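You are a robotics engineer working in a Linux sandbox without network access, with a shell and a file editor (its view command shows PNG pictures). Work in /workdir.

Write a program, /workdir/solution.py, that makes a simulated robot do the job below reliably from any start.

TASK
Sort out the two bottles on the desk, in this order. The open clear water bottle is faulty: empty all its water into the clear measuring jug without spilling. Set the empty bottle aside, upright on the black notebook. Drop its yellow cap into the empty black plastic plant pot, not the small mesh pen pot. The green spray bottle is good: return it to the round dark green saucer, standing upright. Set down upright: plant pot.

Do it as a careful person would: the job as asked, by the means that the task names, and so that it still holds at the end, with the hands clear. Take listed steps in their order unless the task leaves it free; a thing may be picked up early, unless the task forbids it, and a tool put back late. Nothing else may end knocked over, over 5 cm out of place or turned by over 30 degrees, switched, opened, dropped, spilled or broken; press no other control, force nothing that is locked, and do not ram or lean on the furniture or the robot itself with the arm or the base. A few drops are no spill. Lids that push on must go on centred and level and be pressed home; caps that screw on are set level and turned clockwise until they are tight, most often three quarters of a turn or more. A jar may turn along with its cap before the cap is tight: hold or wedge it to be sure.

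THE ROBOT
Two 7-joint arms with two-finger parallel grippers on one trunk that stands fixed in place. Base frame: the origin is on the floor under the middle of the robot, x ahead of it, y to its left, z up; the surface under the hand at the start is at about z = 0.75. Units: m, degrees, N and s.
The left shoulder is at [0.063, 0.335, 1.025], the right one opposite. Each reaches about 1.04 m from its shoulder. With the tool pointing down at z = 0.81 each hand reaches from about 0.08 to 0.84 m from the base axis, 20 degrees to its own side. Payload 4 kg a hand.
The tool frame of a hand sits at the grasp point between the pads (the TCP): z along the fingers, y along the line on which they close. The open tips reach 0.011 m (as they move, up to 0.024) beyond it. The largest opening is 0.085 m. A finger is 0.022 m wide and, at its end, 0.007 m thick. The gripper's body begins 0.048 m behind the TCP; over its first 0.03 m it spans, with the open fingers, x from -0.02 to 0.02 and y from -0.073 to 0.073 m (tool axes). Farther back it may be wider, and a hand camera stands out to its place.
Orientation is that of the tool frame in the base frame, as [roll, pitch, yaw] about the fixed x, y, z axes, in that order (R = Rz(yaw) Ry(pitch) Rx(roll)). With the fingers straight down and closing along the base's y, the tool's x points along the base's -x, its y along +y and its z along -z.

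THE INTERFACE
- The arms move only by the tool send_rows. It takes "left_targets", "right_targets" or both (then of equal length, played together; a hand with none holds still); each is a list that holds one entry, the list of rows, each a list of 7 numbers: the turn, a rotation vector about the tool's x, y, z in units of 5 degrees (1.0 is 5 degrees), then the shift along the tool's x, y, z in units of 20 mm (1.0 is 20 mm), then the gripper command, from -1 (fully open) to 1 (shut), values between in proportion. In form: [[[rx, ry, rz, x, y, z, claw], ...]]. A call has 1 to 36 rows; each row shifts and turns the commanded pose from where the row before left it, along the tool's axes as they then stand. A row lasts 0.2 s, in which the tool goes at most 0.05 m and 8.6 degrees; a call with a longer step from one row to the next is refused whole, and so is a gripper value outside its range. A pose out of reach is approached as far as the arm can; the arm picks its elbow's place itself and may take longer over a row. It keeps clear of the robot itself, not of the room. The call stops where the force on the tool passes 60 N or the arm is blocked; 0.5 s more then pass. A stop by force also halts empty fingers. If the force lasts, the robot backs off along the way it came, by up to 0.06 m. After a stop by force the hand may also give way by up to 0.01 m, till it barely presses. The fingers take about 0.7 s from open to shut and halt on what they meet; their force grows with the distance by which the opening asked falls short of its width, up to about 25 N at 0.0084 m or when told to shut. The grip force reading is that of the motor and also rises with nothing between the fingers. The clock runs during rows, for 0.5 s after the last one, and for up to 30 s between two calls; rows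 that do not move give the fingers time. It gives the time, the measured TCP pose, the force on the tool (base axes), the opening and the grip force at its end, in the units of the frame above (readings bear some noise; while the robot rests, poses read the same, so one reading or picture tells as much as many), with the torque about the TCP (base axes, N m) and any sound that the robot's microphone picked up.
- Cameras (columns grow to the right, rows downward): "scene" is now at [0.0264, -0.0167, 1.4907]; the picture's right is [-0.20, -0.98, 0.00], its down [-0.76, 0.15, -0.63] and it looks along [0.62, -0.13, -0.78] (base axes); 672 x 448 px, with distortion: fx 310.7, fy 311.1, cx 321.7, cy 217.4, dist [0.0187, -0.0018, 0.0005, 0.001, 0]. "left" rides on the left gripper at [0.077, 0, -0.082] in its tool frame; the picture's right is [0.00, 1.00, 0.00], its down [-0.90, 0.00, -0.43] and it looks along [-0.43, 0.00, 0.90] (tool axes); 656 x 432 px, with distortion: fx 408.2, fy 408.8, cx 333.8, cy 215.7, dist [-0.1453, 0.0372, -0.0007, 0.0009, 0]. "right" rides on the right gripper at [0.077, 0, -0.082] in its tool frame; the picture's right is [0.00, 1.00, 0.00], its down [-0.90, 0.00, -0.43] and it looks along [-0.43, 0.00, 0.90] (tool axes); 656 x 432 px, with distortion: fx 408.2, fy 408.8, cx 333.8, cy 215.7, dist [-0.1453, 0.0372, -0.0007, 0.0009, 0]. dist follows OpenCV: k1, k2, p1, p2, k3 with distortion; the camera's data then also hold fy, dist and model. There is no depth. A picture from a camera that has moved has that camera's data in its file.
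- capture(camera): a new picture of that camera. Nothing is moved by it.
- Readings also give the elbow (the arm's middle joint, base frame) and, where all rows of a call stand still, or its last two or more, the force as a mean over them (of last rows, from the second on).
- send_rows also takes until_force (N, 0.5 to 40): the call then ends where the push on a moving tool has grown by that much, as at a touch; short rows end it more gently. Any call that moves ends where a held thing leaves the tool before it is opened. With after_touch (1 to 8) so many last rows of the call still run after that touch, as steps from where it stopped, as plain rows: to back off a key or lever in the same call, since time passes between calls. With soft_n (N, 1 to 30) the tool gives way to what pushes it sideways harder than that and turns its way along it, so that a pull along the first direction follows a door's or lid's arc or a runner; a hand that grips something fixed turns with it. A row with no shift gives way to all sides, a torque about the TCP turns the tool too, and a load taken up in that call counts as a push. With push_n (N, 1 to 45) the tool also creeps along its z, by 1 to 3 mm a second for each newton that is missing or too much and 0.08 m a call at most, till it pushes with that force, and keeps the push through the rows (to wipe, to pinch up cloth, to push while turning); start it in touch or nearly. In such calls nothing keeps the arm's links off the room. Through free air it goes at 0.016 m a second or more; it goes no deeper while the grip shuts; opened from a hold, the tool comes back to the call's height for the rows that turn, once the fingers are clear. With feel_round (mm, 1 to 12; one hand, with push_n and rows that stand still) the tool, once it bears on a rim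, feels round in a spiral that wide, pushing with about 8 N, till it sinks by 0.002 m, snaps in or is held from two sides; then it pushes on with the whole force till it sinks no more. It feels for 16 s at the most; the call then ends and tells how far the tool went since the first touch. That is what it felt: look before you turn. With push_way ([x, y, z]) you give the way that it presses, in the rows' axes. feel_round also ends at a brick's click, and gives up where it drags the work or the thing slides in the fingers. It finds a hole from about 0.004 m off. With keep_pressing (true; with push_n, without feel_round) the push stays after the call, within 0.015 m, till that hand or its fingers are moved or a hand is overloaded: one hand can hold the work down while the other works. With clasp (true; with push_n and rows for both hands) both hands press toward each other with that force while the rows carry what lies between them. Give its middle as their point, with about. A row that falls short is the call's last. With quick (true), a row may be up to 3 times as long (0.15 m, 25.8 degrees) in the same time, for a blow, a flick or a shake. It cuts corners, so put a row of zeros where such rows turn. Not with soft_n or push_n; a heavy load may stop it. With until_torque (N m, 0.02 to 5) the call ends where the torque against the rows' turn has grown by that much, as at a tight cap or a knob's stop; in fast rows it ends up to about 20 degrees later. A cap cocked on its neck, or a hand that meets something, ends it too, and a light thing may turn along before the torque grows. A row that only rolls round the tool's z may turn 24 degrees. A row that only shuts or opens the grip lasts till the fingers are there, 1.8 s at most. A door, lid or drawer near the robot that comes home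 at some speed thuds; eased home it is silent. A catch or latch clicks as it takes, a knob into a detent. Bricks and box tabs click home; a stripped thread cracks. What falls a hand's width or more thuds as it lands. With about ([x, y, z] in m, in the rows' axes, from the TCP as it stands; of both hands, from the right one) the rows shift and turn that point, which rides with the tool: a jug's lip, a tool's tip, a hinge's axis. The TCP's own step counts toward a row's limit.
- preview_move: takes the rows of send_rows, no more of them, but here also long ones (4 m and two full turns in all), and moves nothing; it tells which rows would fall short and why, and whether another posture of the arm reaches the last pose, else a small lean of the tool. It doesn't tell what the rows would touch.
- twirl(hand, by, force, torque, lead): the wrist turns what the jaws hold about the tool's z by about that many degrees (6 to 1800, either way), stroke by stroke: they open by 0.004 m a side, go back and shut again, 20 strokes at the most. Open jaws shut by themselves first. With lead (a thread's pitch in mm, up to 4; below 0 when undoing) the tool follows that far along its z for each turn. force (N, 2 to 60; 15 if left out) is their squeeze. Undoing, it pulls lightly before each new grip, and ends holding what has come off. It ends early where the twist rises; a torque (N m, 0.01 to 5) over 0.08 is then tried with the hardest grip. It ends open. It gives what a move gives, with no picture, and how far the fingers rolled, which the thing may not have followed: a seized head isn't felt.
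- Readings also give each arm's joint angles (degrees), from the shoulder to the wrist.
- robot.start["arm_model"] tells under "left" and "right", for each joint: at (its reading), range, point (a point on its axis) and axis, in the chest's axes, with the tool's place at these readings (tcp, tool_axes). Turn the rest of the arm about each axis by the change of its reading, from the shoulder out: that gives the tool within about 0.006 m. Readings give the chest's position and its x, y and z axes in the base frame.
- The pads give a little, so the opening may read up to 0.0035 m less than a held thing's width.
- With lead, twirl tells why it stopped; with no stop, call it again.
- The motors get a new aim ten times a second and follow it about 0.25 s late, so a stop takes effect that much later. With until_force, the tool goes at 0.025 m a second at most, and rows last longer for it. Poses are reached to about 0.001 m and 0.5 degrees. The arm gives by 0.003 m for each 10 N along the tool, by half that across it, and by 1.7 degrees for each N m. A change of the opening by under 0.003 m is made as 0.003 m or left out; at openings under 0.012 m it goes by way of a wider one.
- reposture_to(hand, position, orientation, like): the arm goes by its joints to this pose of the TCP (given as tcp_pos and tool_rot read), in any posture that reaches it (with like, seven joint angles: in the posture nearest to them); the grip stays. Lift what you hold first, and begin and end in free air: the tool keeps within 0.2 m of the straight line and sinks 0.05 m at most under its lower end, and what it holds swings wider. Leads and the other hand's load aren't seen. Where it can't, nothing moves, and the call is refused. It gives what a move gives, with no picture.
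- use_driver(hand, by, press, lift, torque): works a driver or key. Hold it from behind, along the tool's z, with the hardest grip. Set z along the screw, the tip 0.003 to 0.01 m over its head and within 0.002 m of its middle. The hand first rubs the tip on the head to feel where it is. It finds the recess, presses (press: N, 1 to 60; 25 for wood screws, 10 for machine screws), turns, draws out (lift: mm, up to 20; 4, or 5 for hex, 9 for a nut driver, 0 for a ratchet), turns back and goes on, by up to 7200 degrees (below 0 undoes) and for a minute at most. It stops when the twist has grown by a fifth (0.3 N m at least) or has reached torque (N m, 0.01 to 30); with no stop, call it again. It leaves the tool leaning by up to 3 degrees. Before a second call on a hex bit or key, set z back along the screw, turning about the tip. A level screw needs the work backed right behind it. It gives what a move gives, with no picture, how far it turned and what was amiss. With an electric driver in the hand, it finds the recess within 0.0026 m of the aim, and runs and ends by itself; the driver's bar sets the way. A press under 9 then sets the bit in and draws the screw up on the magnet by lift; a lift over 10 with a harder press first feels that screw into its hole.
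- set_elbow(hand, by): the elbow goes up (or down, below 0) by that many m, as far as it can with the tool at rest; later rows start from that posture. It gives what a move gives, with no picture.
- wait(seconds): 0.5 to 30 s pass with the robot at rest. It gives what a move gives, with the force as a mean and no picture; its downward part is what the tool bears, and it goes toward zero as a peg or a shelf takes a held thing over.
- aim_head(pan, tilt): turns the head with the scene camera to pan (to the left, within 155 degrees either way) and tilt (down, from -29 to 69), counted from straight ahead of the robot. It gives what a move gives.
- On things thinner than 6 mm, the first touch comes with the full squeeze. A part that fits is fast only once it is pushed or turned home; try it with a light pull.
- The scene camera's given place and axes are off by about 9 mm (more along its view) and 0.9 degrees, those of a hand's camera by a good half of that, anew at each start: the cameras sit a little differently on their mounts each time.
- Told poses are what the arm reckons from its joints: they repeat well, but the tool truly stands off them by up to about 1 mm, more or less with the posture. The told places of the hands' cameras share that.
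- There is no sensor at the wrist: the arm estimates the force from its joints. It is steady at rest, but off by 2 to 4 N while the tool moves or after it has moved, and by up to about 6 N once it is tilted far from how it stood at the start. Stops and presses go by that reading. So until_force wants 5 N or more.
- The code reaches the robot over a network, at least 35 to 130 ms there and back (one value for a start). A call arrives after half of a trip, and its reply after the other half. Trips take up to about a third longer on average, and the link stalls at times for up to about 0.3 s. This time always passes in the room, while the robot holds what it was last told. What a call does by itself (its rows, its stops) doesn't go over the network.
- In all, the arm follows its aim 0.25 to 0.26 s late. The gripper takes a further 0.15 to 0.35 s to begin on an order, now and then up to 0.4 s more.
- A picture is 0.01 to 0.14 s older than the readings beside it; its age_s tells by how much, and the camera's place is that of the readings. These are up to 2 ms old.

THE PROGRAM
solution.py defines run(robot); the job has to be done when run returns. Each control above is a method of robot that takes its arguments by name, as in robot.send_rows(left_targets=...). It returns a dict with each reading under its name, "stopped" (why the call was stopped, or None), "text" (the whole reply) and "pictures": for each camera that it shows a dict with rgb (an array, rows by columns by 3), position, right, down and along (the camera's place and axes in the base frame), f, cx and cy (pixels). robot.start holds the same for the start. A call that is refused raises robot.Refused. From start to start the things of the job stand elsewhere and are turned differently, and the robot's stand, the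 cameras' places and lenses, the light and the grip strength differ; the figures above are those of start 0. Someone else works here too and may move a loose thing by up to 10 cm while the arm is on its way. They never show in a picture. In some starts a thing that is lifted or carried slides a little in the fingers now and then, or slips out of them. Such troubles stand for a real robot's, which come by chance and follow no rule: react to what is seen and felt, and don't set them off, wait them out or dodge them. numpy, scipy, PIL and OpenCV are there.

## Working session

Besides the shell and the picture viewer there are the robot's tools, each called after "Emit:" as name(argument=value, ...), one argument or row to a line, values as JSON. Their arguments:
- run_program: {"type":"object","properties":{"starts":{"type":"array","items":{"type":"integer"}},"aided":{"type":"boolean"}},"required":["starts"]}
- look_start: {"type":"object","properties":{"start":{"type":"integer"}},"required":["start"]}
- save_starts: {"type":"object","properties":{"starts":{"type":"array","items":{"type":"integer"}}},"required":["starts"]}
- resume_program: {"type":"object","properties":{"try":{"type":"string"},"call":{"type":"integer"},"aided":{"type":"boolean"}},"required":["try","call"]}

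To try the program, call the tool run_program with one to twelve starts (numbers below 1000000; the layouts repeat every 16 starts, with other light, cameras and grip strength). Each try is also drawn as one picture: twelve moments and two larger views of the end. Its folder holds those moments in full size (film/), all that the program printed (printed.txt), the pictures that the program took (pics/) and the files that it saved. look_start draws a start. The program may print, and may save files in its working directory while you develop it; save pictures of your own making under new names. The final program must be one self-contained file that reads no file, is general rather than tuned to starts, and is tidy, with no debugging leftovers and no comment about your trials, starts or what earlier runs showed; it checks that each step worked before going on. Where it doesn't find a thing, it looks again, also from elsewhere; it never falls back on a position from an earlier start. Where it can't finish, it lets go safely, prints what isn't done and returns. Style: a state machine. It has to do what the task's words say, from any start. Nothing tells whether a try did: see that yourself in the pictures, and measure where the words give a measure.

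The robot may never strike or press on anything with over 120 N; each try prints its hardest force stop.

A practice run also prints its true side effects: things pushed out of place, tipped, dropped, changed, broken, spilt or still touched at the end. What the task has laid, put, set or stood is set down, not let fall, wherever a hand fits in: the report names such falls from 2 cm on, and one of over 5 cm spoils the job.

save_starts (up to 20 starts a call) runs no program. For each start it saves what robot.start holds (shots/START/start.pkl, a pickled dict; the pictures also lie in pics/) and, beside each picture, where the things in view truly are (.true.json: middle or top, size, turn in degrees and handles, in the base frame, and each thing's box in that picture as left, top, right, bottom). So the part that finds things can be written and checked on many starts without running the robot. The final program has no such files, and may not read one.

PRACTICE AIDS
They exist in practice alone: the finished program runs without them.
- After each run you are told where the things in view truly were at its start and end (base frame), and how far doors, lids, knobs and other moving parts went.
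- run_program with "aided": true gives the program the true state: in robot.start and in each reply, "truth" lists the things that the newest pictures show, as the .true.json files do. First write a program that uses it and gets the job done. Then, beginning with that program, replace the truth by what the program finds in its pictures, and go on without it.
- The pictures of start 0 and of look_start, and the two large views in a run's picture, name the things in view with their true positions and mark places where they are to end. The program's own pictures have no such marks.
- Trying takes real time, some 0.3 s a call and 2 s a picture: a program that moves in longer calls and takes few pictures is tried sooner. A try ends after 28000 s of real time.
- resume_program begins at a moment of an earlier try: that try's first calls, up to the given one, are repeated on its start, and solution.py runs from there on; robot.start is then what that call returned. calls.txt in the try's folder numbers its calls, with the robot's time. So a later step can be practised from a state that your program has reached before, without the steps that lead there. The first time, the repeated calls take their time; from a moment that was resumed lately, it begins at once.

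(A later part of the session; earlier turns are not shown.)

```bash
cd /workdir; cat src/10_geom.py src/20_plan.py src/30_rig.py
```

```text
# ---------------------------------------------------------------- geometry

def heading(yaw):
    """The level unit vector at that bearing."""
    yaw = np.radians(yaw)
    return np.stack([np.cos(yaw), np.sin(yaw), np.zeros_like(yaw)], axis=-1)


def bearing(vector):
    return float(np.degrees(np.arctan2(vector[1], vector[0])))


def apart(a, b):
    """The level distance between two points."""
    return float(np.hypot(a[0] - b[0], a[1] - b[1]))


def angle_between(a, b):
    cosine = a @ b / (np.linalg.norm(a) * np.linalg.norm(b))
    return float(np.degrees(np.arccos(np.clip(cosine, -1, 1))))


def turn(axis, angle):
    return Rotation.from_rotvec(np.asarray(axis) * np.radians(angle)).as_matrix()


def tool_axes(yaw, dip, flipped=False):
    """Fingers along a bearing, dipping below the level, with level jaws.

    The hand's camera is underneath, or on top if flipped.
    """
    z = np.cos(np.radians(dip)) * heading(yaw) - np.sin(np.radians(dip)) * UP
    y = heading(yaw + (-90 if flipped else 90))
    return np.column_stack([np.cross(y, z), y, z])


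def between(start, end, step, turn_step):
    """Evenly spaced poses after start up to end; both may be stacks of poses."""
    (p0, r0), (p1, r1) = start, end
    twist = Rotation.from_matrix(np.swapaxes(r0, -1, -2) @ r1).as_rotvec()
    count = max(np.linalg.norm(p1 - p0, axis=-1).max() / step,
                np.degrees(np.linalg.norm(twist, axis=-1).max()) / turn_step)
    count = max(1, int(np.ceil(count)))
    return [(p0 + (p1 - p0) * share, r0 @ Rotation.from_rotvec(twist * share).as_matrix())
            for share in np.arange(1, count + 1) / count]


def raised(pose, height):
    return pose[0] + height * UP, pose[1]


def backed(pose, distance):
    """The pose drawn back along the fingers."""
    return pose[0] - distance * pose[1][:, 2], pose[1]


def placed(balls, position, axes):
    """Balls (x, y, z, radius) of a frame, in the base frame; takes stacks of poses."""
    centres = position[..., None, :] + balls[:, :3] @ np.swapaxes(axes, -1, -2)
    radii = np.broadcast_to(balls[:, 3:], centres.shape[:-1] + (1,))
    return np.concatenate([centres, radii], axis=-1)


# ---------------------------------------------------------------- planning

CAMERA_PLACE = np.array([0.077, 0.0, -0.082])
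CAMERA_LEAN = 25.5
FULL_GAP = 0.085


def fingertip(gap):
    """How far the tips reach beyond the TCP at that opening."""
    return 0.024 - 0.013 * (gap / FULL_GAP) ** 2


def hand_balls(gap):
    """The gripper with its camera as balls in the tool frame."""
    balls = [(0.081, 0, -0.097, 0.021), (0.063, 0, -0.153, 0.02), (-0.043, 0, -0.1, 0.023)]
    balls += [(0, 0, -depth, 0.042) for depth in (0.12, 0.16, 0.2, 0.24)]
    for side in (-1, 1):
        balls += [(0, side * (gap / 2 + 0.004), 0.004, 0.011),
                  (0, side * (gap / 2 + 0.012), -0.028, 0.02),
                  (0, side * (0.04 + gap / 6), -0.07, 0.021),
                  (0, side * 0.018, -0.072, 0.024),
                  (0.063, side * 0.03, -0.153, 0.02)]
    return np.array(balls, float)


class ArmModel:
    """An arm's kinematics, for many postures at once."""

    COMFORT = np.radians([15, 12, 15, 5, 15, 10, 15])   # wanted slack to each joint's ends

    def __init__(self, model, chest):
        self.zero = np.radians(model["at"])
        self.low, self.high = np.radians(model["range"]).T
        self.low[3] = np.radians(8)     # a straight elbow is singular
        self.axes = np.array(model["axis"], float)
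        self.axes /= np.linalg.norm(self.axes, axis=1, keepdims=True)
        self.skew = np.cross(np.eye(3), self.axes[:, None])
        points = np.vstack([model["point"], model["tcp"]]) + chest
        self.base, self.links = points[0], np.diff(points, axis=0)
        self.tool = Rotation.from_matrix(np.transpose(model["tool_axes"])).as_matrix()

    def forward(self, q):
        """The tool's position and axes, and each joint's point and axis."""
        angle = (q - self.zero)[..., None, None]
        turns = np.eye(3) + np.sin(angle) * self.skew + (1 - np.cos(angle)) * (self.skew @ self.skew)
        points, axes = np.empty(q.shape + (3,)), np.empty(q.shape + (3,))
        at, frame = self.base, np.eye(3)
        for joint in range(7):
            frame = frame @ turns[:, joint]
            points[:, joint], axes[:, joint] = at, frame @ self.axes[joint]
            at = at + frame @ self.links[joint]
        return at, frame @ self.tool, points, axes

    def follow(self, q, position, axes, rounds=2, damping=0.01):
        """Goes to a pose by the least joint motion, as the arm does; also tells the miss."""
        for _ in range(rounds):
            at, frame, points, joint_axes = self.forward(q)
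            twist = Rotation.from_matrix(axes @ np.swapaxes(frame, 1, 2)).as_rotvec()
            error = np.hstack([position - at, twist])
            columns = np.concatenate([np.cross(joint_axes, at[:, None] - points), joint_axes], axis=2)
            normal = np.swapaxes(columns, 1, 2) @ columns + damping ** 2 * np.eye(6)
            change = (columns @ np.linalg.solve(normal, error[..., None]))[..., 0]
            change /= np.maximum(1, np.abs(change).max(axis=1, keepdims=True) / 0.5)
            q = np.clip(q + change, self.low, self.high)
        return q, np.linalg.norm(error, axis=1)

    def postures(self, poses, near, seeds):
        """Assorted postures that reach the poses, each with the number of its pose."""
        which = np.repeat(np.arange(len(poses)), seeds)
        q = np.random.default_rng(0).uniform(0.85 * self.low, 0.85 * self.high, (len(which), 7))
        q[::3] = near + 0.4 * (q[::3] - near)
        q[::seeds] = near
        position, axes = (np.array(part)[which] for part in zip(*poses))
        q, miss = self.follow(q, position, axes, rounds=30, damping=0.03)
        return q[miss < 0.001], which[miss < 0.001]

    def slack(self, q):
        """How far the tightest joint is from its end, 1 being comfortable."""
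        return (np.minimum(q - self.low, self.high - q) / self.COMFORT).min(axis=1)

    @staticmethod
    def link_balls(points):
        """Upper arm, forearm and wrist as balls."""
        shoulder, elbow, wrist = points[:, 1:2], points[:, 3:4], points[:, 5:6]
        share = np.linspace(0.25, 1, 4)[:, None]
        centres = np.concatenate([shoulder + share * (elbow - shoulder), elbow + share * (wrist - elbow)], axis=1)
        return np.concatenate([centres, np.full(centres.shape[:2] + (1,), 0.055)], axis=2)


@dataclass
class Space:
    """What a moving arm has to keep clear of, and the shape of its hand."""
    columns: np.ndarray         # upright cylinders: x, y, radius, top
    others: np.ndarray          # balls of the robot's other arm
    hand: np.ndarray            # balls in the tool frame
    load: np.ndarray            # balls of the held thing in the tool frame
    floor: float = CLUTTER_TOP
    wanted: float = 0.025       # the clearance that counts as comfortable

    BOUNDS = np.array([[-0.3, -0.9], [1.0, 0.9]])
    TRUNK = np.array([[0.0, 0.0, 0.08, 1.6]])

    @staticmethod
    def _from_columns(balls, columns):
        offset = balls[:, :, None, :2] - columns[:, :2]
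        across = np.hypot(offset[..., 0], offset[..., 1]) - columns[:, 2]
        above = balls[:, :, None, 2] - columns[:, 3]
        distance = np.where((across > 0) & (above > 0), np.hypot(across, above), np.maximum(across, above))
        return (distance - balls[:, :, None, 3]).min(axis=(1, 2), initial=1.0)

    def room(self, position, axes, points):
        """The least clearance of each posture, 1 being comfortable."""
        hand, links = placed(self.hand, position, axes), ArmModel.link_balls(points)
        near = np.concatenate([hand, placed(self.load, position, axes)], axis=1)
        close = np.minimum(self._from_columns(near, self.columns),
                           (hand[..., 2] - hand[..., 3]).min(axis=1) - self.floor + self.wanted / 2)
        coarse = np.concatenate([links, near[:, ::3]], axis=1)
        gaps = np.linalg.norm(coarse[:, :, None, :3] - self.others[:, :3], axis=3)
        wide = np.min([(gaps - coarse[:, :, None, 3] - self.others[:, 3]).min(axis=(1, 2)) - 0.02,
                       self._from_columns(links, self.columns),
                       self._from_columns(coarse, self.TRUNK),
                       links[..., 2].min(axis=1) - 0.055 - CLUTTER_TOP,
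                       (coarse[..., :2] - self.BOUNDS[0]).min(axis=(1, 2)),
                       (self.BOUNDS[1] - coarse[..., :2]).min(axis=(1, 2))], axis=0)
        return np.minimum(close / self.wanted, wide / 0.06)

    def lift_needed(self, pose, margin):
        """How far the pose has to rise to pass above everything, floor included."""
        balls = placed(np.vstack([self.hand, self.load]), *pose)
        reach = balls[:, 3:] + margin
        across = np.linalg.norm(balls[:, None, :2] - self.columns[:, :2], axis=2) - self.columns[:, 2]
        rise = self.columns[:, 3] + np.sqrt(np.maximum(reach ** 2 - np.maximum(across, 0) ** 2, 0))
        over = np.where(across < reach, rise, -np.inf).max(axis=1, initial=-np.inf)
        return float((np.maximum(over, self.floor + balls[:, 3]) - balls[:, 2]).max())


@dataclass
class Way:
    """One way to do a stage: the poses to pass, and how unwelcome it is."""
    poses: list
    cost: float = 0.0
    label: object = None

    def same(self, other):
        return self.label == other.label


class Search:
    """Beam search through stages of ways, played on the arm's model."""

    WIDTH = 48

    def __init__(self, arm, q):
        self.arm = arm
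        self.q = q[None]
        self.ease = np.ones(1)      # the least slack or clearance met so far
        self.cost = np.zeros(1)
        self.story = [[]]           # (way, posture at its end) for each stage

    def swing(self, ways, space, seeds=40):
        """A stage in which the joints go straight to any posture at a way's only pose."""
        start = self.q[0]
        q, which = self.arm.postures([way.poses[0] for way in ways], start, seeds)
        ease = self.arm.slack(q)
        if len(q):
            for share in np.linspace(0, 1, 13)[1:]:
                ease = np.minimum(ease, space.room(*self.arm.forward(start + share * (q - start))[:3]))
        travel = np.abs(q - start).max(axis=1, initial=0)
        return self._keep(ways, np.zeros(len(q), int), which, q, ease, 0.08 * travel, len(q))

    def glide(self, ways, space, onward=None):
        """A stage of straight tool moves; onward(last way, way) says which may follow which."""
        pairs = [(parent, number) for parent, story in enumerate(self.story) for number, way in enumerate(ways)
                 if onward is None or onward(story[-1][0], way)]
        parents, which = np.array(pairs, int).reshape(-1, 2).T
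        q, ease, travel = self.q[parents], np.ones(len(pairs)), np.zeros(len(pairs))
        pose = self.arm.forward(q)[:2]
        for key in zip(*(way.poses for way in ways)) if pairs else ():
            end = tuple(np.array(part)[which] for part in zip(*key))
            for position, axes in between(pose, end, 0.04, 10):
                moved, _ = self.arm.follow(q, position, axes)
                at, frame, points, _ = self.arm.forward(moved)
                jump = np.abs(moved - q).max(axis=1)
                astray = np.linalg.norm(at - position, axis=1) + 0.1 * np.abs(frame - axes).max(axis=(1, 2))
                ease = np.min([ease, self.arm.slack(moved), space.room(at, frame, points),
                               2 - astray / 0.002, 3 - jump / 0.25], axis=0)
                q, travel = moved, travel + jump
            pose = end
        return self._keep(ways, parents, which, q, ease, 0.02 * travel, self.WIDTH)

    def _keep(self, ways, parents, which, q, ease, cost, width):
        ease = np.minimum(ease, self.ease[parents])
        cost = cost + self.cost[parents] + np.array([way.cost for way in ways])[which]
        order = np.argsort(cost - ease)
        order = order[ease[order] > 0.05]
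        _, first = np.unique(np.c_[which[order], np.round(q[order] / 0.35)], axis=0, return_index=True)
        order = order[np.sort(first)[:width]]
        if not len(order):
            raise Setback("there is no clear way for the arm")
        self.story = [self.story[parents[i]] + [(ways[which[i]], q[i])] for i in order]
        self.q, self.ease, self.cost = q[order], ease[order], cost[order]
        return self

    def split(self, kind):
        """One search for each kind of first way, the most promising first."""
        kinds = [kind(story[0][0]) for story in self.story]
        for chosen in dict.fromkeys(kinds):
            part, rows = copy(self), [row for row, each in enumerate(kinds) if each == chosen]
            part.story = [self.story[row] for row in rows]
            part.q, part.ease, part.cost = self.q[rows], self.ease[rows], self.cost[rows]
            yield part

    @property
    def merit(self):
        return self.ease[0] - self.cost[0]

    @property
    def first(self):
        """The best story's first way, and the posture at its end."""
        return self.story[0][0]
# ---------------------------------------------------------------- the robot's controls

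class Rig:
    """The robot with its latest readings, moved by poses instead of rows."""

    def __init__(self, robot):
        self.robot = robot
        self.readings = robot.start
        chest = np.array(robot.start["chest position"])
        self.arms = {side: ArmModel(robot.start["arm_model"][side], chest) for side in OTHER}
        self.claws = {"left": -1.0, "right": -1.0}

    def call(self, control, **arguments):
        try:
            self.readings = getattr(self.robot, control)(**arguments)
        except self.robot.Refused as refusal:
            raise Setback(f"{control} was refused: {refusal}") from None
        return self.readings["stopped"]

    def pose(self, side):
        axes = Rotation.from_euler("xyz", self.readings[f"{side}_tool_rot"], degrees=True).as_matrix()
        return np.array(self.readings[f"{side}_tcp_pos"]), axes

    def joints(self, side):
        return np.radians(self.readings[f"{side}_joint angles"])

    def gap(self, side):
        return self.readings[f"{side}_finger_gap"]

    def balls(self, side):
        """The whole arm as it stands, as balls."""
        points = self.arms[side].forward(self.joints(side)[None])[2]
        pedestal = [(*points[0, 1] - drop * UP, 0.055) for drop in (0, 0.1, 0.2)]
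        return np.vstack([placed(hand_balls(self.gap(side)), *self.pose(side)),
                          ArmModel.link_balls(points)[0], pedestal])

    def send(self, side, poses, **options):
        """Plays closely spaced poses, one to a row; tells why the arm stopped, if it did."""
        for first in range(0, len(poses), 36):
            rows, (at, frame) = [], self.pose(side)
            for position, axes in poses[first:first + 36]:
                twist = Rotation.from_matrix(frame.T @ axes).as_rotvec(degrees=True)
                rows.append([*(twist / 5).tolist(), *(frame.T @ (position - at) / 0.02).tolist(), self.claws[side]])
                at, frame = position, axes
            stopped = self.call("send_rows", **{f"{side}_targets": [rows]}, **options)
            if stopped:
                return stopped
            if np.linalg.norm(self.pose(side)[0] - at) > 0.01 or np.abs(self.pose(side)[1] - frame).max() > 0.06:
                raise Setback(f"the {side} hand fell short of its pose")
        return None

    def spaced(self, side, keys, step, turn_step):
        keys = [self.pose(side), *keys]
        return [pose for leg in zip(keys, keys[1:]) for pose in between(*leg, step, turn_step)]

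    def move(self, side, keys, step=0.03, turn_step=6.0, **options):
        """Moves straight from key pose to key pose; step and turn_step set the pace."""
        stopped = self.send(side, self.spaced(side, keys, step, turn_step), **options)
        if stopped:
            raise Setback(f"the {side} hand was stopped: {stopped}")

    def swing(self, side, goal, reach=50):
        """Takes the joints straight to a posture, in legs short enough to stay on that line."""
        start = self.joints(side)
        legs = int(np.ceil(np.abs(goal - start)[:6].max() / np.radians(reach) + 1e-6))
        for leg in range(1, legs + 1):
            q = start + (goal - start) * leg / legs
            position, axes = (part[0] for part in self.arms[side].forward(q[None])[:2])
            try:
                stopped = self.call("reposture_to", hand=side, position=position.tolist(), like=np.degrees(q).tolist(),
                                    orientation=Rotation.from_matrix(axes).as_euler("xyz", degrees=True).tolist())
            except Setback:
                if reach < 15:
                    raise
                return self.swing(side, goal, reach / 2)
            if stopped:
                raise Setback(f"the {side} arm was stopped: {stopped}")

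    def grip(self, side, gap):
        """Drives the fingers to that opening and tells the one that they reach."""
        self.claws[side] = float(np.clip(1 - 2 * gap / FULL_GAP, -1, 1))
        self.call("send_rows", **{f"{side}_targets": [[[0, 0, 0, 0, 0, 0, self.claws[side]]]]})
        return self.gap(side)

    def lower_till_touch(self, side, pose):
        """Feels down toward a pose at which a touch is due; an early touch has to come twice."""
        last = np.inf
        while self.send(side, self.spaced(side, [raised(pose, -0.015)], 0.0015, 1), until_force=5):
            above = self.pose(side)[0][2] - pose[0][2]
            if self.gap(side) < 0.004 or above < 0.005 or last - above < 0.003:
                break
            last = above

    def picture(self, camera):
        return self.robot.capture(camera=camera)["pictures"][camera]
```

```bash
cd /workdir; cat src/40_vision.py
```

```text
# ---------------------------------------------------------------- how things look

def lathe(*profile, sides=16):
    """The corners of a round body from its rings: height and radius, or half widths along x and y."""
    circle = heading(np.arange(sides) * 360 / sides)
    return np.vstack([circle * (ring[1], ring[-1], 0) + ring[0] * UP for ring in profile])


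def block(xs, ys, zs):
    return np.array(list(product(xs, ys, zs)), float)


@dataclass
class Part:
    """A convex piece of a thing, and the tones in one of which it stands out, each with a telling contrast."""
    tones: dict
    corners: np.ndarray
    weight: float = 1.0
    solid: float = 0.5          # its filling's share of the score; the rest is its outline's
    line: bool = False          # its outline is a thin line instead of a step
    screens: bool = False       # it may hide the thing's other parts


@dataclass
class Look:
    """A thing's parts, the bulkiest first, and the score from which it counts as seen."""
    parts: list
    enough: float
    yaws: tuple = (0,)
    girth: float = 0.0          # the height of its axis when fallen over, if it can fall over
    bulk: int = 1               # so many of its parts look much the same at any yaw


LOOKS = {
    "pot": Look([Part({"black": 0.5}, lathe((0, 0.048), (POT_HEIGHT, POT_RADIUS)))], 0.55),
    "notebook": Look([Part({"grey": 0.5}, block((-1, 1), (-1, 1), (0, 1)) * (*NOTEBOOK_HALF, NOTEBOOK_HEIGHT))],
                     0.5, range(0, 180, 15)),
    "saucer": Look([Part({"moss": 0.5}, lathe((0, 0.085), (SAUCER_HEIGHT, SAUCER_RADIUS), sides=24))], 0.55),
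    "mug": Look([Part({"blue": 0.5}, lathe((0, 0.038), (0.085, 0.039)))], 0.5),
    "tambourine": Look([Part({"white": 0.5}, lathe((0.045, 0.098), (0.048, 0.098), sides=24))], 0.65),
    "sprayer": Look([Part({"green": 0.5}, lathe((0, 0.036, 0.022), (0.015, 0.04, 0.025), (0.08, 0.04, 0.025), (0.135, 0.015))),
                     Part({"white": 0.5}, np.vstack([block((-0.045, 0.02), (-0.012, 0.012), (0.224,)),
                                              block((-0.045, 0.039), (-0.012, 0.012), (0.197,))]), screens=True),
                     Part({"orange": 0.5}, lathe((0.162, 0.0155), (0.181, 0.0155), sides=12), 0.4),
                     Part({"orange": 0.5}, block((-0.059, -0.046), (-0.008, 0.008), (0.203, 0.219)), 0.5),
                     Part({"orange": 0.5}, block((-0.044, -0.034), (-0.006, 0.006), (0.16, 0.192)), 0.3)],
                    0.45, range(0, 360, 20), 0.026),
    "bottle": Look([Part({"cool": 0.1, "label": 0.35}, lathe((0.06, 0.0325), (0.113, 0.0325)), 1.0, 0.3),
                    Part({"verdure": 0.08, "yellow": 0.25}, lathe((0.195, 0.016), (0.2, 0.016)), 1.3, 0.1),
                    Part({"verdure": 0.03}, lathe((0.112, 0.0325), sides=24), 0.45, 0, line=True),
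                    Part({"verdure": 0.03}, lathe((0.061, 0.0325), sides=24), 0.25, 0, line=True)],
                   0.6, girth=BOTTLE_RADIUS),
    "jug": Look([Part({"glass": 0.14, "verdure": 0.02}, lathe((0, 0.049), (JUG_HEIGHT, JUG_RADIUS), sides=24), 1.0, 0.1),
                 Part({"glass": 0.16}, lathe((0.003, 0.049), sides=24), 0.8, 0.1),
                 Part({"glass": 0.05}, lathe((JUG_HEIGHT, JUG_RADIUS), sides=24), 1.0, 0, line=True),
                 Part({"glass": 0.14, "verdure": 0.02}, block((0.092, 0.1), (-0.008, 0.008), (0.035, 0.118)), 0.7, 0.3),
                 Part({"glass": 0.14}, block((0.06, 0.096), (-0.008, 0.008), (0.124, 0.133)), 0.4, 0.3)],
                0.5, range(0, 360, 12), bulk=3),
    "cap": Look([Part({"yellow": 0.5}, lathe((0, CAP_RADIUS), (CAP_HEIGHT, CAP_RADIUS - 0.001)))], 0.62),
}
MEMORY_STICK = Look([Part({"yellow": 0.5}, block((-0.02, 0.02), (-0.0095, 0.0095), (0, 0.008)))], 0.5, range(0, 180, 20))
TAKEN_RADII = {"pot": 0.065, "mug": 0.055, "tambourine": 0.115, "sprayer": 0.04, "bottle": 0.045, "jug": 0.06}
BALL = lathe((-0.9, 0.45), (0, 1.05), (0.9, 0.45), sides=6)


def hand_bodies(gap):
    """The gripper as convex bodies in the tool frame: the fingers, then the wrist and the camera."""
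    tip, half = fingertip(gap), gap / 2
    pad = block((-0.011, 0.011), (half, half + 0.008), (tip - 0.0375, tip))
    finger = np.vstack([block((-0.008, 0.008), (half, half + 0.014), (tip - 0.012,)),
                        block((-0.018, 0.018), (half - 0.004, half + 0.028), (tip - 0.062,)),
                        block((-0.018, 0.018), (0.005, 0.05 + gap / 6), (-0.08,))])
    return [pad, pad * (1, -1, 1), finger, finger * (1, -1, 1),
            lathe((-0.055, 0.02, 0.04), (-0.1, 0.045), (-0.25, 0.045), sides=8),
            block((0.04, 0.1), (-0.03, 0.03), (-0.17, -0.085))]


def robot_bodies(rig, camera):
    """What of the robot may stand in that camera's way."""
    bodies = []
    for side in OTHER:
        position, axes = rig.pose(side)
        bodies += [position + body @ axes.T for body in hand_bodies(rig.gap(side))[:4 if side == camera else None]]
        if side != camera:
            joints = rig.arms[side].forward(rig.joints(side)[None])[2][0]
            ends = [*joints[1::2], position - 0.2 * axes[:, 2]]
            bodies += [np.vstack([start + 0.05 * BALL, end + 0.05 * BALL]) for start, end in zip(ends, ends[1:])]
    return bodies


# ---------------------------------------------------------------- seeing

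COARSE, FINE = 0.008, 0.002     # how far off an outline may be at the start and the end of a search


def ramp(value, zero, one):
    return np.clip((value - zero) / (one - zero), 0, 1)


def desk_grid(step, area):
    x, y = np.meshgrid(*(np.arange(low, high, step) for low, high in area.T))
    return np.column_stack([x.ravel(), y.ravel(), np.full(x.size, DESK)])


class View:
    """A picture split into tones, with its camera and with what stands in its way."""

    DIRECTIONS = heading(np.arange(24) * 15.0 + 4)[:, :2]
    SPOTS = 40

    def __init__(self, picture, robot=()):
        self.position = np.array(picture["position"], float)
        self.axes = np.array([picture["right"], picture["down"], picture["along"]], float).T
        self.focal = np.array([picture["f"], picture.get("fy", picture["f"])])
        self.centre = np.array([picture["cx"], picture["cy"]])
        self.lens = picture.get("dist", [0.0] * 5)
        self.robot = list(robot)
        self.cover = np.empty(picture["rgb"].shape[:2], np.float32)     # the depth of what is in the way
        self.hide([])
        self.tones = self._tones(picture["rgb"])

    def remounted(self, error):
        """The view with its camera shifted and turned, both in its own axes."""
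        view = copy(self)
        view.position = self.position + self.axes @ error[:3]
        view.axes = self.axes @ Rotation.from_rotvec(error[3:], degrees=True).as_matrix()
        return view

    def project(self, points):
        """The pixels and depths of points."""
        local = (points - self.position) @ self.axes
        depth = np.maximum(local[..., 2], 1e-3)
        x, y = local[..., 0] / depth, local[..., 1] / depth
        k1, k2, p1, p2, k3 = self.lens
        square = np.minimum(x * x + y * y, 2.0)
        swell = 1 + square * (k1 + square * (k2 + square * k3)) + 2 * (p1 * y + p2 * x)
        return np.stack([x * swell + p2 * square, y * swell + p1 * square], axis=-1) * self.focal + self.centre, depth

    def _tones(self, rgb):
        """How much each pixel is of each tone, judged against the desk's wood."""
        red, green, blue = cv2.split(np.log(cv2.GaussianBlur(rgb.astype(np.float32), (0, 0), 0.7) + 4))
        red, blue = red - green, blue - green
        warmth = 0.57 * (red - 0.08) - 0.82 * (blue + 0.19)         # from neutral toward wood
        verdure = -0.82 * (red - 0.08) - 0.57 * (blue + 0.19)       # from both toward green
        pixels = self.project(desk_grid(0.01, DESK_AREA + [[0.08, 0.1], [-0.1, 0]]))[0]
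        wood = np.hstack([self._sample(channel, pixels[:, None]) for channel in (warmth, verdure, green)])
        wood = wood[(np.abs(wood - (0.33, 0, 4.6)) < (0.23, 0.12, 0.8)).all(axis=1)]
        wood = (np.median(wood, axis=0) if len(wood) > 20 else np.array([0.3, 0.0, 4.48])).tolist()
        light, verdure = green - wood[2], verdure - wood[1]
        pale = ramp(cv2.GaussianBlur(warmth, (0, 0), 0.8), wood[0], -0.03)
        limits = {"yellow": [ramp(0.4 * light - blue, 0.65, 1.0), ramp(light, -0.5, -0.2),
                             ramp(red, 0.5, 0.38), ramp(red, -0.15, 0)],
                  "orange": [ramp(blue, -0.75, -1.15), ramp(red, 0.33, 0.48)],
                  "green": [ramp(red, 0.0, -0.3), ramp(blue, -0.2, -0.4), ramp(light, -1.0, -0.7)],
                  "white": [ramp(light, 0.15, 0.45), ramp(blue, -0.52, -0.36)],
                  "label": [ramp(light + 0.6 * pale, 0.15, 0.85), ramp(pale, 0.0, 0.4)],
                  "blue": [ramp(blue, 0.0, 0.25), ramp(red, -0.1, -0.3)],
                  "black": [ramp(light, -0.35, -0.8), ramp(warmth - wood[0], 0.12, -0.05), ramp(verdure, 0.28, 0.18)],
                  "moss": [ramp(verdure, 0.07, 0.2), ramp(light, 0.25, 0), ramp(red, -0.5, -0.3), ramp(blue, 0, -0.1)],
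                  "grey": [ramp(pale, 0.25, 0.75), ramp(light, 0.6, 0.35), ramp(light, -1.1, -0.8),
                           ramp(np.abs(verdure), 0.2, 0.1)]}
        tones = {name: np.min(each, axis=0) for name, each in limits.items()}
        tones["label"] = np.maximum(tones["label"], 0.6 * tones["green"])
        tones["cool"] = -red
        tones["verdure"] = cv2.GaussianBlur(verdure, (0, 0), 0.7)
        tones["glass"] = cv2.GaussianBlur(0.25 * light - 3 * warmth, (0, 0), 0.6)
        tones["metal"] = light - 1.5 * warmth
        return tones

    @staticmethod
    def _sample(image, pixels, smoothing=cv2.INTER_LINEAR):
        """The image's values at the pixels, and zero outside it."""
        grid = np.clip(pixels, -9, 9999).astype(np.float32).reshape(len(pixels), -1, 2)
        return cv2.remap(image, grid, None, smoothing, borderMode=cv2.BORDER_CONSTANT).reshape(pixels.shape[:-1])

    def tone_at(self, tone, points):
        return self._sample(self.tones[tone], self.project(points)[0][:, None])[:, 0]

    def hide(self, bodies):
        """Marks as hidden just what lies behind the robot or these convex bodies."""
        self.cover = np.full_like(self.cover, np.inf)
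        for pixels, depth in sorted(map(self.project, self.robot + bodies), key=lambda body: -body[1].mean()):
            if (depth > 0.02).sum() > 2:
                hull = cv2.convexHull(pixels[depth > 0.02].astype(np.int32))
                cv2.fillConvexPoly(self.cover, hull, float(depth.mean()))

    def _outline(self, pixels):
        """Evenly spaced spots on the hull of each set of pixels, and the outward normals there."""
        corners = np.take_along_axis(pixels, (pixels @ self.DIRECTIONS.T).argmax(axis=1)[..., None], axis=1)
        edges = np.roll(corners, -1, axis=1) - corners
        lengths = np.linalg.norm(edges, axis=2) + 1e-9
        ends = np.cumsum(lengths, axis=1)
        marks = ends[:, -1:] * (np.arange(self.SPOTS) + 0.5) / self.SPOTS
        pick = np.arange(len(pixels))[:, None], (ends[:, None] < marks[..., None]).sum(axis=2)
        along = edges[pick] / lengths[pick][..., None]
        return corners[pick] + along * (marks - ends[pick] + lengths[pick])[..., None], along[..., ::-1] * (1, -1)

    def _match(self, part, pixels, depths, screens, slack):
        """For each pose of a part, how well the picture bears it out and how much of it is in sight."""
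        depth = depths.mean(axis=1, keepdims=True)
        spots, normals = self._outline(pixels)
        spokes = spots - spots.mean(axis=1, keepdims=True)
        step = normals * np.maximum(1.8, slack * self.focal[0] / depth)[..., None]
        within = spots - spokes * np.resize((0.15, 0.55, 0.3, 0.8), self.SPOTS)[:, None]
        places = np.stack([spots, spots - step, spots + step, within, spots + 0.2 * spokes + 2 * step], axis=1)
        seen = (self._sample(self.cover, places[:, 2:4], cv2.INTER_NEAREST) > depth[..., None]).all(axis=1)
        seen &= depths.min(axis=1, keepdims=True) > 0.02
        for screen, screen_depths in screens:
            inside = (spots @ self.DIRECTIONS.T < (screen @ self.DIRECTIONS.T).max(axis=1, keepdims=True)).all(axis=2)
            seen &= ~(inside & (screen_depths.mean(axis=1, keepdims=True) < depth))
        evidence = []
        for tone, contrast in part.tones.items():
            on, inner, outer, filling, halo = np.moveaxis(self._sample(self.tones[tone], places), 1, 0) / contrast
            changes = np.array([on - (inner + outer) / 2 if part.line else inner - outer, (filling - halo) / 2])
            changes = np.clip(changes, -1, 1) * np.interp(np.abs(changes), (4, 8), (1, 0.2))    # too strong to be its own
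            evidence.append((1 - part.solid, part.solid) @ (changes * seen).mean(axis=2))
        return np.max(evidence, axis=0), seen.mean(axis=1)

    def match(self, parts, feet, axes, slack):
        """The same for a whole thing, by its parts' weights."""
        shapes = [self.project(feet[:, None] + part.corners @ np.swapaxes(axes, 1, 2)) for part in parts]
        results = [self._match(part, *shape, [screen for other, screen in zip(parts, shapes)
                                              if other.screens and other is not part], slack)
                   for part, shape in zip(parts, shapes)]
        return np.average(results, axis=0, weights=[part.weight for part in parts])


def likeness(parts, views, feet, axes, slack):
    """How well the views show a thing at each pose, about 1 at best; glimpses and far views count for less."""
    evidence, seen = np.stack([view.match(parts, feet, axes, slack) for view in views], axis=1)
    nearness = np.array([1 / (0.05 + ((feet - view.position) ** 2).sum(axis=1)) for view in views])
    mean = (nearness * evidence).sum(axis=0) / ((nearness * seen).sum(axis=0) + 0.4)
    return mean * 1.35 * seen.sum(axis=0) / (seen.sum(axis=0) + 0.3)


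def climb(rate, guesses, spread, rounds=12, brood=192):
    """The best-rated parameters near the guesses: ever fewer of them breed ever closer variations."""
    random = np.random.default_rng(0)
    scores = rate(guesses, COARSE)
    for number in range(rounds):
        best = np.argsort(-scores)[:max(1, 32 >> number // 2)]
        changes = random.normal(size=(len(best), brood // len(best), len(spread))) * spread * 0.8 ** number
        young = np.concatenate([guesses[best, None], guesses[best, None] + changes], axis=1)
        rated = rate(young.reshape(-1, len(spread)), max(FINE, COARSE * 0.8 ** number)).reshape(young.shape[:2])
        guesses, scores = young[np.arange(len(best)), rated.argmax(axis=1)], rated.max(axis=1)
    return guesses[scores.argmax()], float(scores.max())


def fit(look, views, area, support, fallen=False, leanings=()):
    """The pose in the area at which the views show a thing best, and its score.

    Leanings are discs (centre, radius) with what it adds to the score, or takes from it, to be there.
    A guess is the middle of the bulkiest part over its support, and yaw, tilt and roll.
    """
    middle = look.parts[0].corners[:, 2].mean()
    height, tilt = (look.girth, 90) if fallen else (middle, 0)

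    def poses(guesses):
        axes = Rotation.from_euler("ZYZ", guesses[:, 3:], degrees=True).as_matrix()
        return guesses[:, :3] + support(guesses[:, :3])[:, None] * UP - middle * axes[:, :, 2], axes

    def rate(guesses, slack, parts=look.parts):
        score = likeness(parts, views, *poses(guesses), slack)
        for centre, radius, bonus in leanings:
            score += bonus * (np.linalg.norm(guesses[:, :2] - centre[:2], axis=1) < radius)
        return score - 0.02 * (np.abs(guesses[:, 2] - height) / 0.01 + np.abs(guesses[:, 4] - tilt) / 6)

    guesses = desk_grid(0.012, area)[:, :2]
    guesses = np.hstack([guesses, np.tile((height, 0, tilt, tilt), (len(guesses), 1))])
    turns = list(product(range(0, 360, 15), (90, -90)) if fallen else product(look.yaws, (0,)))
    if len(turns) > 1:
        best = guesses[np.argsort(-rate(guesses, COARSE, look.parts[:look.bulk]))[:50]]
        guesses = np.vstack([best + (0, 0, 0, yaw, 0, roll - tilt) for yaw, roll in turns])
    spread = (0.005, 0.005, 0.003, 5, 2, 6) if fallen else (0.005, 0.005, 0, 10, 0, 0)
    guess, score = climb(rate, guesses, np.array(spread), rounds=14 if fallen else 12)
    return Thing(*(each[0] for each in poses(guess[None]))), score


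def around(point, reach):
    return np.array([point[:2] - reach, point[:2] + reach])


def level(height):
    """A support that is the same everywhere."""
    return lambda points: np.full(len(points), height)


CAMERAS = ("scene", "left", "right")
MOUNT_ERRORS = np.array([[0.007] * 3 + [0.7] * 3, [0.004] * 3 + [0.4] * 3, [0.004] * 3 + [0.4] * 3])


class Eyes:
    """Takes pictures and keeps track of where the things are."""

    def __init__(self, rig):
        self.rig = rig
        self.things = {}
        self.hunch = None           # the likeliest place of the last thing that was not found
        self.mounts = None          # how each camera truly sits
        self.first_views = [self._as_told(camera, rig.robot.start["pictures"][camera]) for camera in CAMERAS]

    def _as_told(self, camera, picture):
        pads = [] if camera == "scene" else self._pads(View(picture), self.rig.pose(camera), self.rig.gap(camera))
        return camera, View(picture, robot_bodies(self.rig, camera)), pads

    @staticmethod
    def _pads(view, pose, gap):
        """Where the light edges of a hand's open pads are, and where its own camera shows them."""
        position, axes = pose
        edge = block((0.011,), (gap / 2 + 0.0003, gap / 2 + 0.006), (-0.0265, 0.011))
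        parts = [Part({"metal": 0.4}, edge * (1, sign, 1), solid=0) for sign in (1, -1)]

        def rate(shifts, slack):
            return likeness(parts, [view], position + shifts, np.tile(axes, (len(shifts), 1, 1)), slack / 5)

        shift, score = climb(rate, np.random.default_rng(0).normal(0, 0.0045, (1500, 3)), np.full(3, 0.0012), rounds=14)
        points = [position + axes @ part.corners.mean(axis=0) for part in parts]
        return [(point, view.project(point + shift)[0]) for point in points if score > 0.7]

    def _gauge(self, told):
        """Measures how the cameras sit, by the pads and by plain things that several pictures show."""
        sightings = [(camera, view, -1, *pad) for camera, view, pads in told for pad in pads]
        landmarks = [LOOKS[name] for name in ("pot", "notebook", "saucer", "mug", "tambourine", "sprayer")]
        for number, look in enumerate(landmarks):
            rough, middle = fit(look, [told[0][1]], DESK_AREA, level(DESK))[0], look.parts[0].corners[:, 2].mean()
            for camera, view, _ in told:
                thing, _ = fit(look, [view], around(rough.foot, 0.04), level(DESK))
                evidence, seen = view.match(look.parts, thing.foot[None], thing.axes[None], FINE)[:, 0]
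                if seen > 0.7 and evidence > 0.58 * seen:
                    sightings.append((camera, view, number, rough.at(middle), view.project(thing.at(middle))[0]))

        def mounts(unknowns):
            return dict(zip(CAMERAS, unknowns[:18].reshape(3, 6) * MOUNT_ERRORS))

        def misfit(unknowns):
            errors, shifts = mounts(unknowns), np.pad(0.05 * unknowns[18:].reshape(-1, 2), (0, 1))
            misses = [(view.remounted(errors[camera]).project(point + shifts[number])[0] - pixel) / 1.2
                      for camera, view, number, point, pixel in sightings]
            return np.concatenate([unknowns, *misses])

        self.mounts = mounts(least_squares(misfit, np.zeros(18 + 2 * len(landmarks)), loss="soft_l1").x)

    def view(self, camera):
        return View(self.rig.picture(camera), robot_bodies(self.rig, camera)).remounted(self.mounts[camera])

    def all_views(self):
        """A view from each camera; the first time, the cameras are gauged as well."""
        if self.mounts:
            return [self.view(camera) for camera in CAMERAS]
        told = [self._as_told(camera, self.rig.picture(camera)) for camera in CAMERAS]
        self._gauge(told + self.first_views)
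        return [view.remounted(self.mounts[camera]) for camera, view, _ in told]

    def support(self, points):
        """The level of what lies under each point."""
        levels = np.full(len(points), DESK)
        if "notebook" in self.things:
            local = (points - self.things["notebook"].foot) @ self.things["notebook"].axes
            levels[(np.abs(local[:, :2]) < NOTEBOOK_HALF).all(axis=1)] += NOTEBOOK_HEIGHT
        if "saucer" in self.things:
            levels[np.linalg.norm((points - self.things["saucer"].foot)[:, :2], axis=1) < SAUCER_RADIUS] += SAUCER_FLOOR
        return levels

    def _taken_places(self, name):
        guests = ("bottle", "sprayer") if name in ("notebook", "saucer") else ()
        return [(thing.at(0.06), TAKEN_RADII[other], -0.5) for other, thing in self.things.items()
                if other in TAKEN_RADII and other not in (name, *guests) and thing.foot[2] < CLUTTER_TOP]

    def _hide_others(self, views, *names):
        bodies = [thing.foot + part.corners @ thing.axes.T for name, thing in self.things.items()
                  if name in ("pot", "mug", "sprayer", "bottle") and name not in names for part in LOOKS[name].parts]
        for view in views:
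            view.hide(bodies)

    def find(self, name, views, reach=None):
        """Looks for a thing within reach of its last place, or anywhere, and notes where it is."""
        look, last = LOOKS[name], self.things.get(name)
        area = around(last.at(0.08), reach) if reach else DESK_AREA
        support = self.support if name in ("bottle", "cap", "sprayer") else level(DESK)
        leanings = self._taken_places(name) + ([(last.at(0.08), 0.02, 0.12)] if last else [])
        self._hide_others(views, name)
        thing, score = fit(look, views, area, support, leanings=leanings)
        if name == "cap" and fit(MEMORY_STICK, views, around(thing.foot, 0.02), support)[1] > score:
            for view in views:
                view.hide([thing.foot + 0.035 * BALL + 0.02 * UP])
            thing, score = fit(look, views, area, support, leanings=leanings)
        if look.girth and (score < look.enough + 0.15 or last is not None and not last.upright):
            fallen, fallen_score = fit(look, views, area, level(DESK), fallen=True, leanings=leanings)
            thing, score = max((thing, score), (fallen, fallen_score - 0.05), key=lambda each: each[1])
        if score < look.enough:
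            self.hunch = thing.at(0.03)
            return None
        self.things[name] = thing
        return thing

    def cap_in_pot(self, view):
        pot = self.things["pot"]
        self._hide_others([view], "pot")
        cap, score = fit(LOOKS["cap"], [view], around(pot.foot, 0.04), level(pot.foot[2] + POT_FLOOR))
        return score > 0.45 and apart(cap.foot, pot.foot) < 0.048

    def water_came(self, before, after):
        """Whether the jug's floor, unlike the desk round it, has changed between two like views."""
        foot = self.things["jug"].at(0.01)
        floor, desk = (foot + lathe(*((0, radius) for radius in radii), sides=36)
                       for radii in ((0.015, 0.025, 0.035, 0.045), (0.08, 0.09, 0.1)))
        floor, desk = (after.tone_at("glass", points) - before.tone_at("glass", points) for points in (floor, desk))
        return np.abs(floor - np.median(desk)).mean() > 0.09

    def as_held(self, hold, pose, views):
        """The hold after any slide or pivot between the pads that the views show."""
        position, axes = pose

        def holds(guesses):
            pivot = Rotation.from_rotvec(guesses[:, 2:] * (0, 1, 0), degrees=True).as_matrix()
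            return pivot @ hold.foot + guesses[:, :2] @ np.eye(3)[::2], pivot @ hold.axes

        def rate(guesses, slack):
            feet, turned = holds(guesses)
            return (likeness(LOOKS[hold.name].parts, views, position + feet @ axes.T, axes @ turned, slack)
                    - np.abs(guesses) @ (1.5, 1.5, 0.003))

        self._hide_others(views, hold.name)
        unchanged = climb(rate, np.zeros((1, 3)), np.array([0.001, 0.001, 0.5]), rounds=8)[1]
        guesses = block(np.linspace(-0.03, 0.03, 13), np.linspace(-0.03, 0.03, 13), np.linspace(-30, 30, 13))
        guess, score = climb(rate, guesses, np.array([0.003, 0.003, 2]))
        if score < max(0.5, unchanged + 0.15):
            return hold
        foot, turned = (each[0] for each in holds(guess[None]))
        return replace(hold, foot=foot, axes=turned)
```

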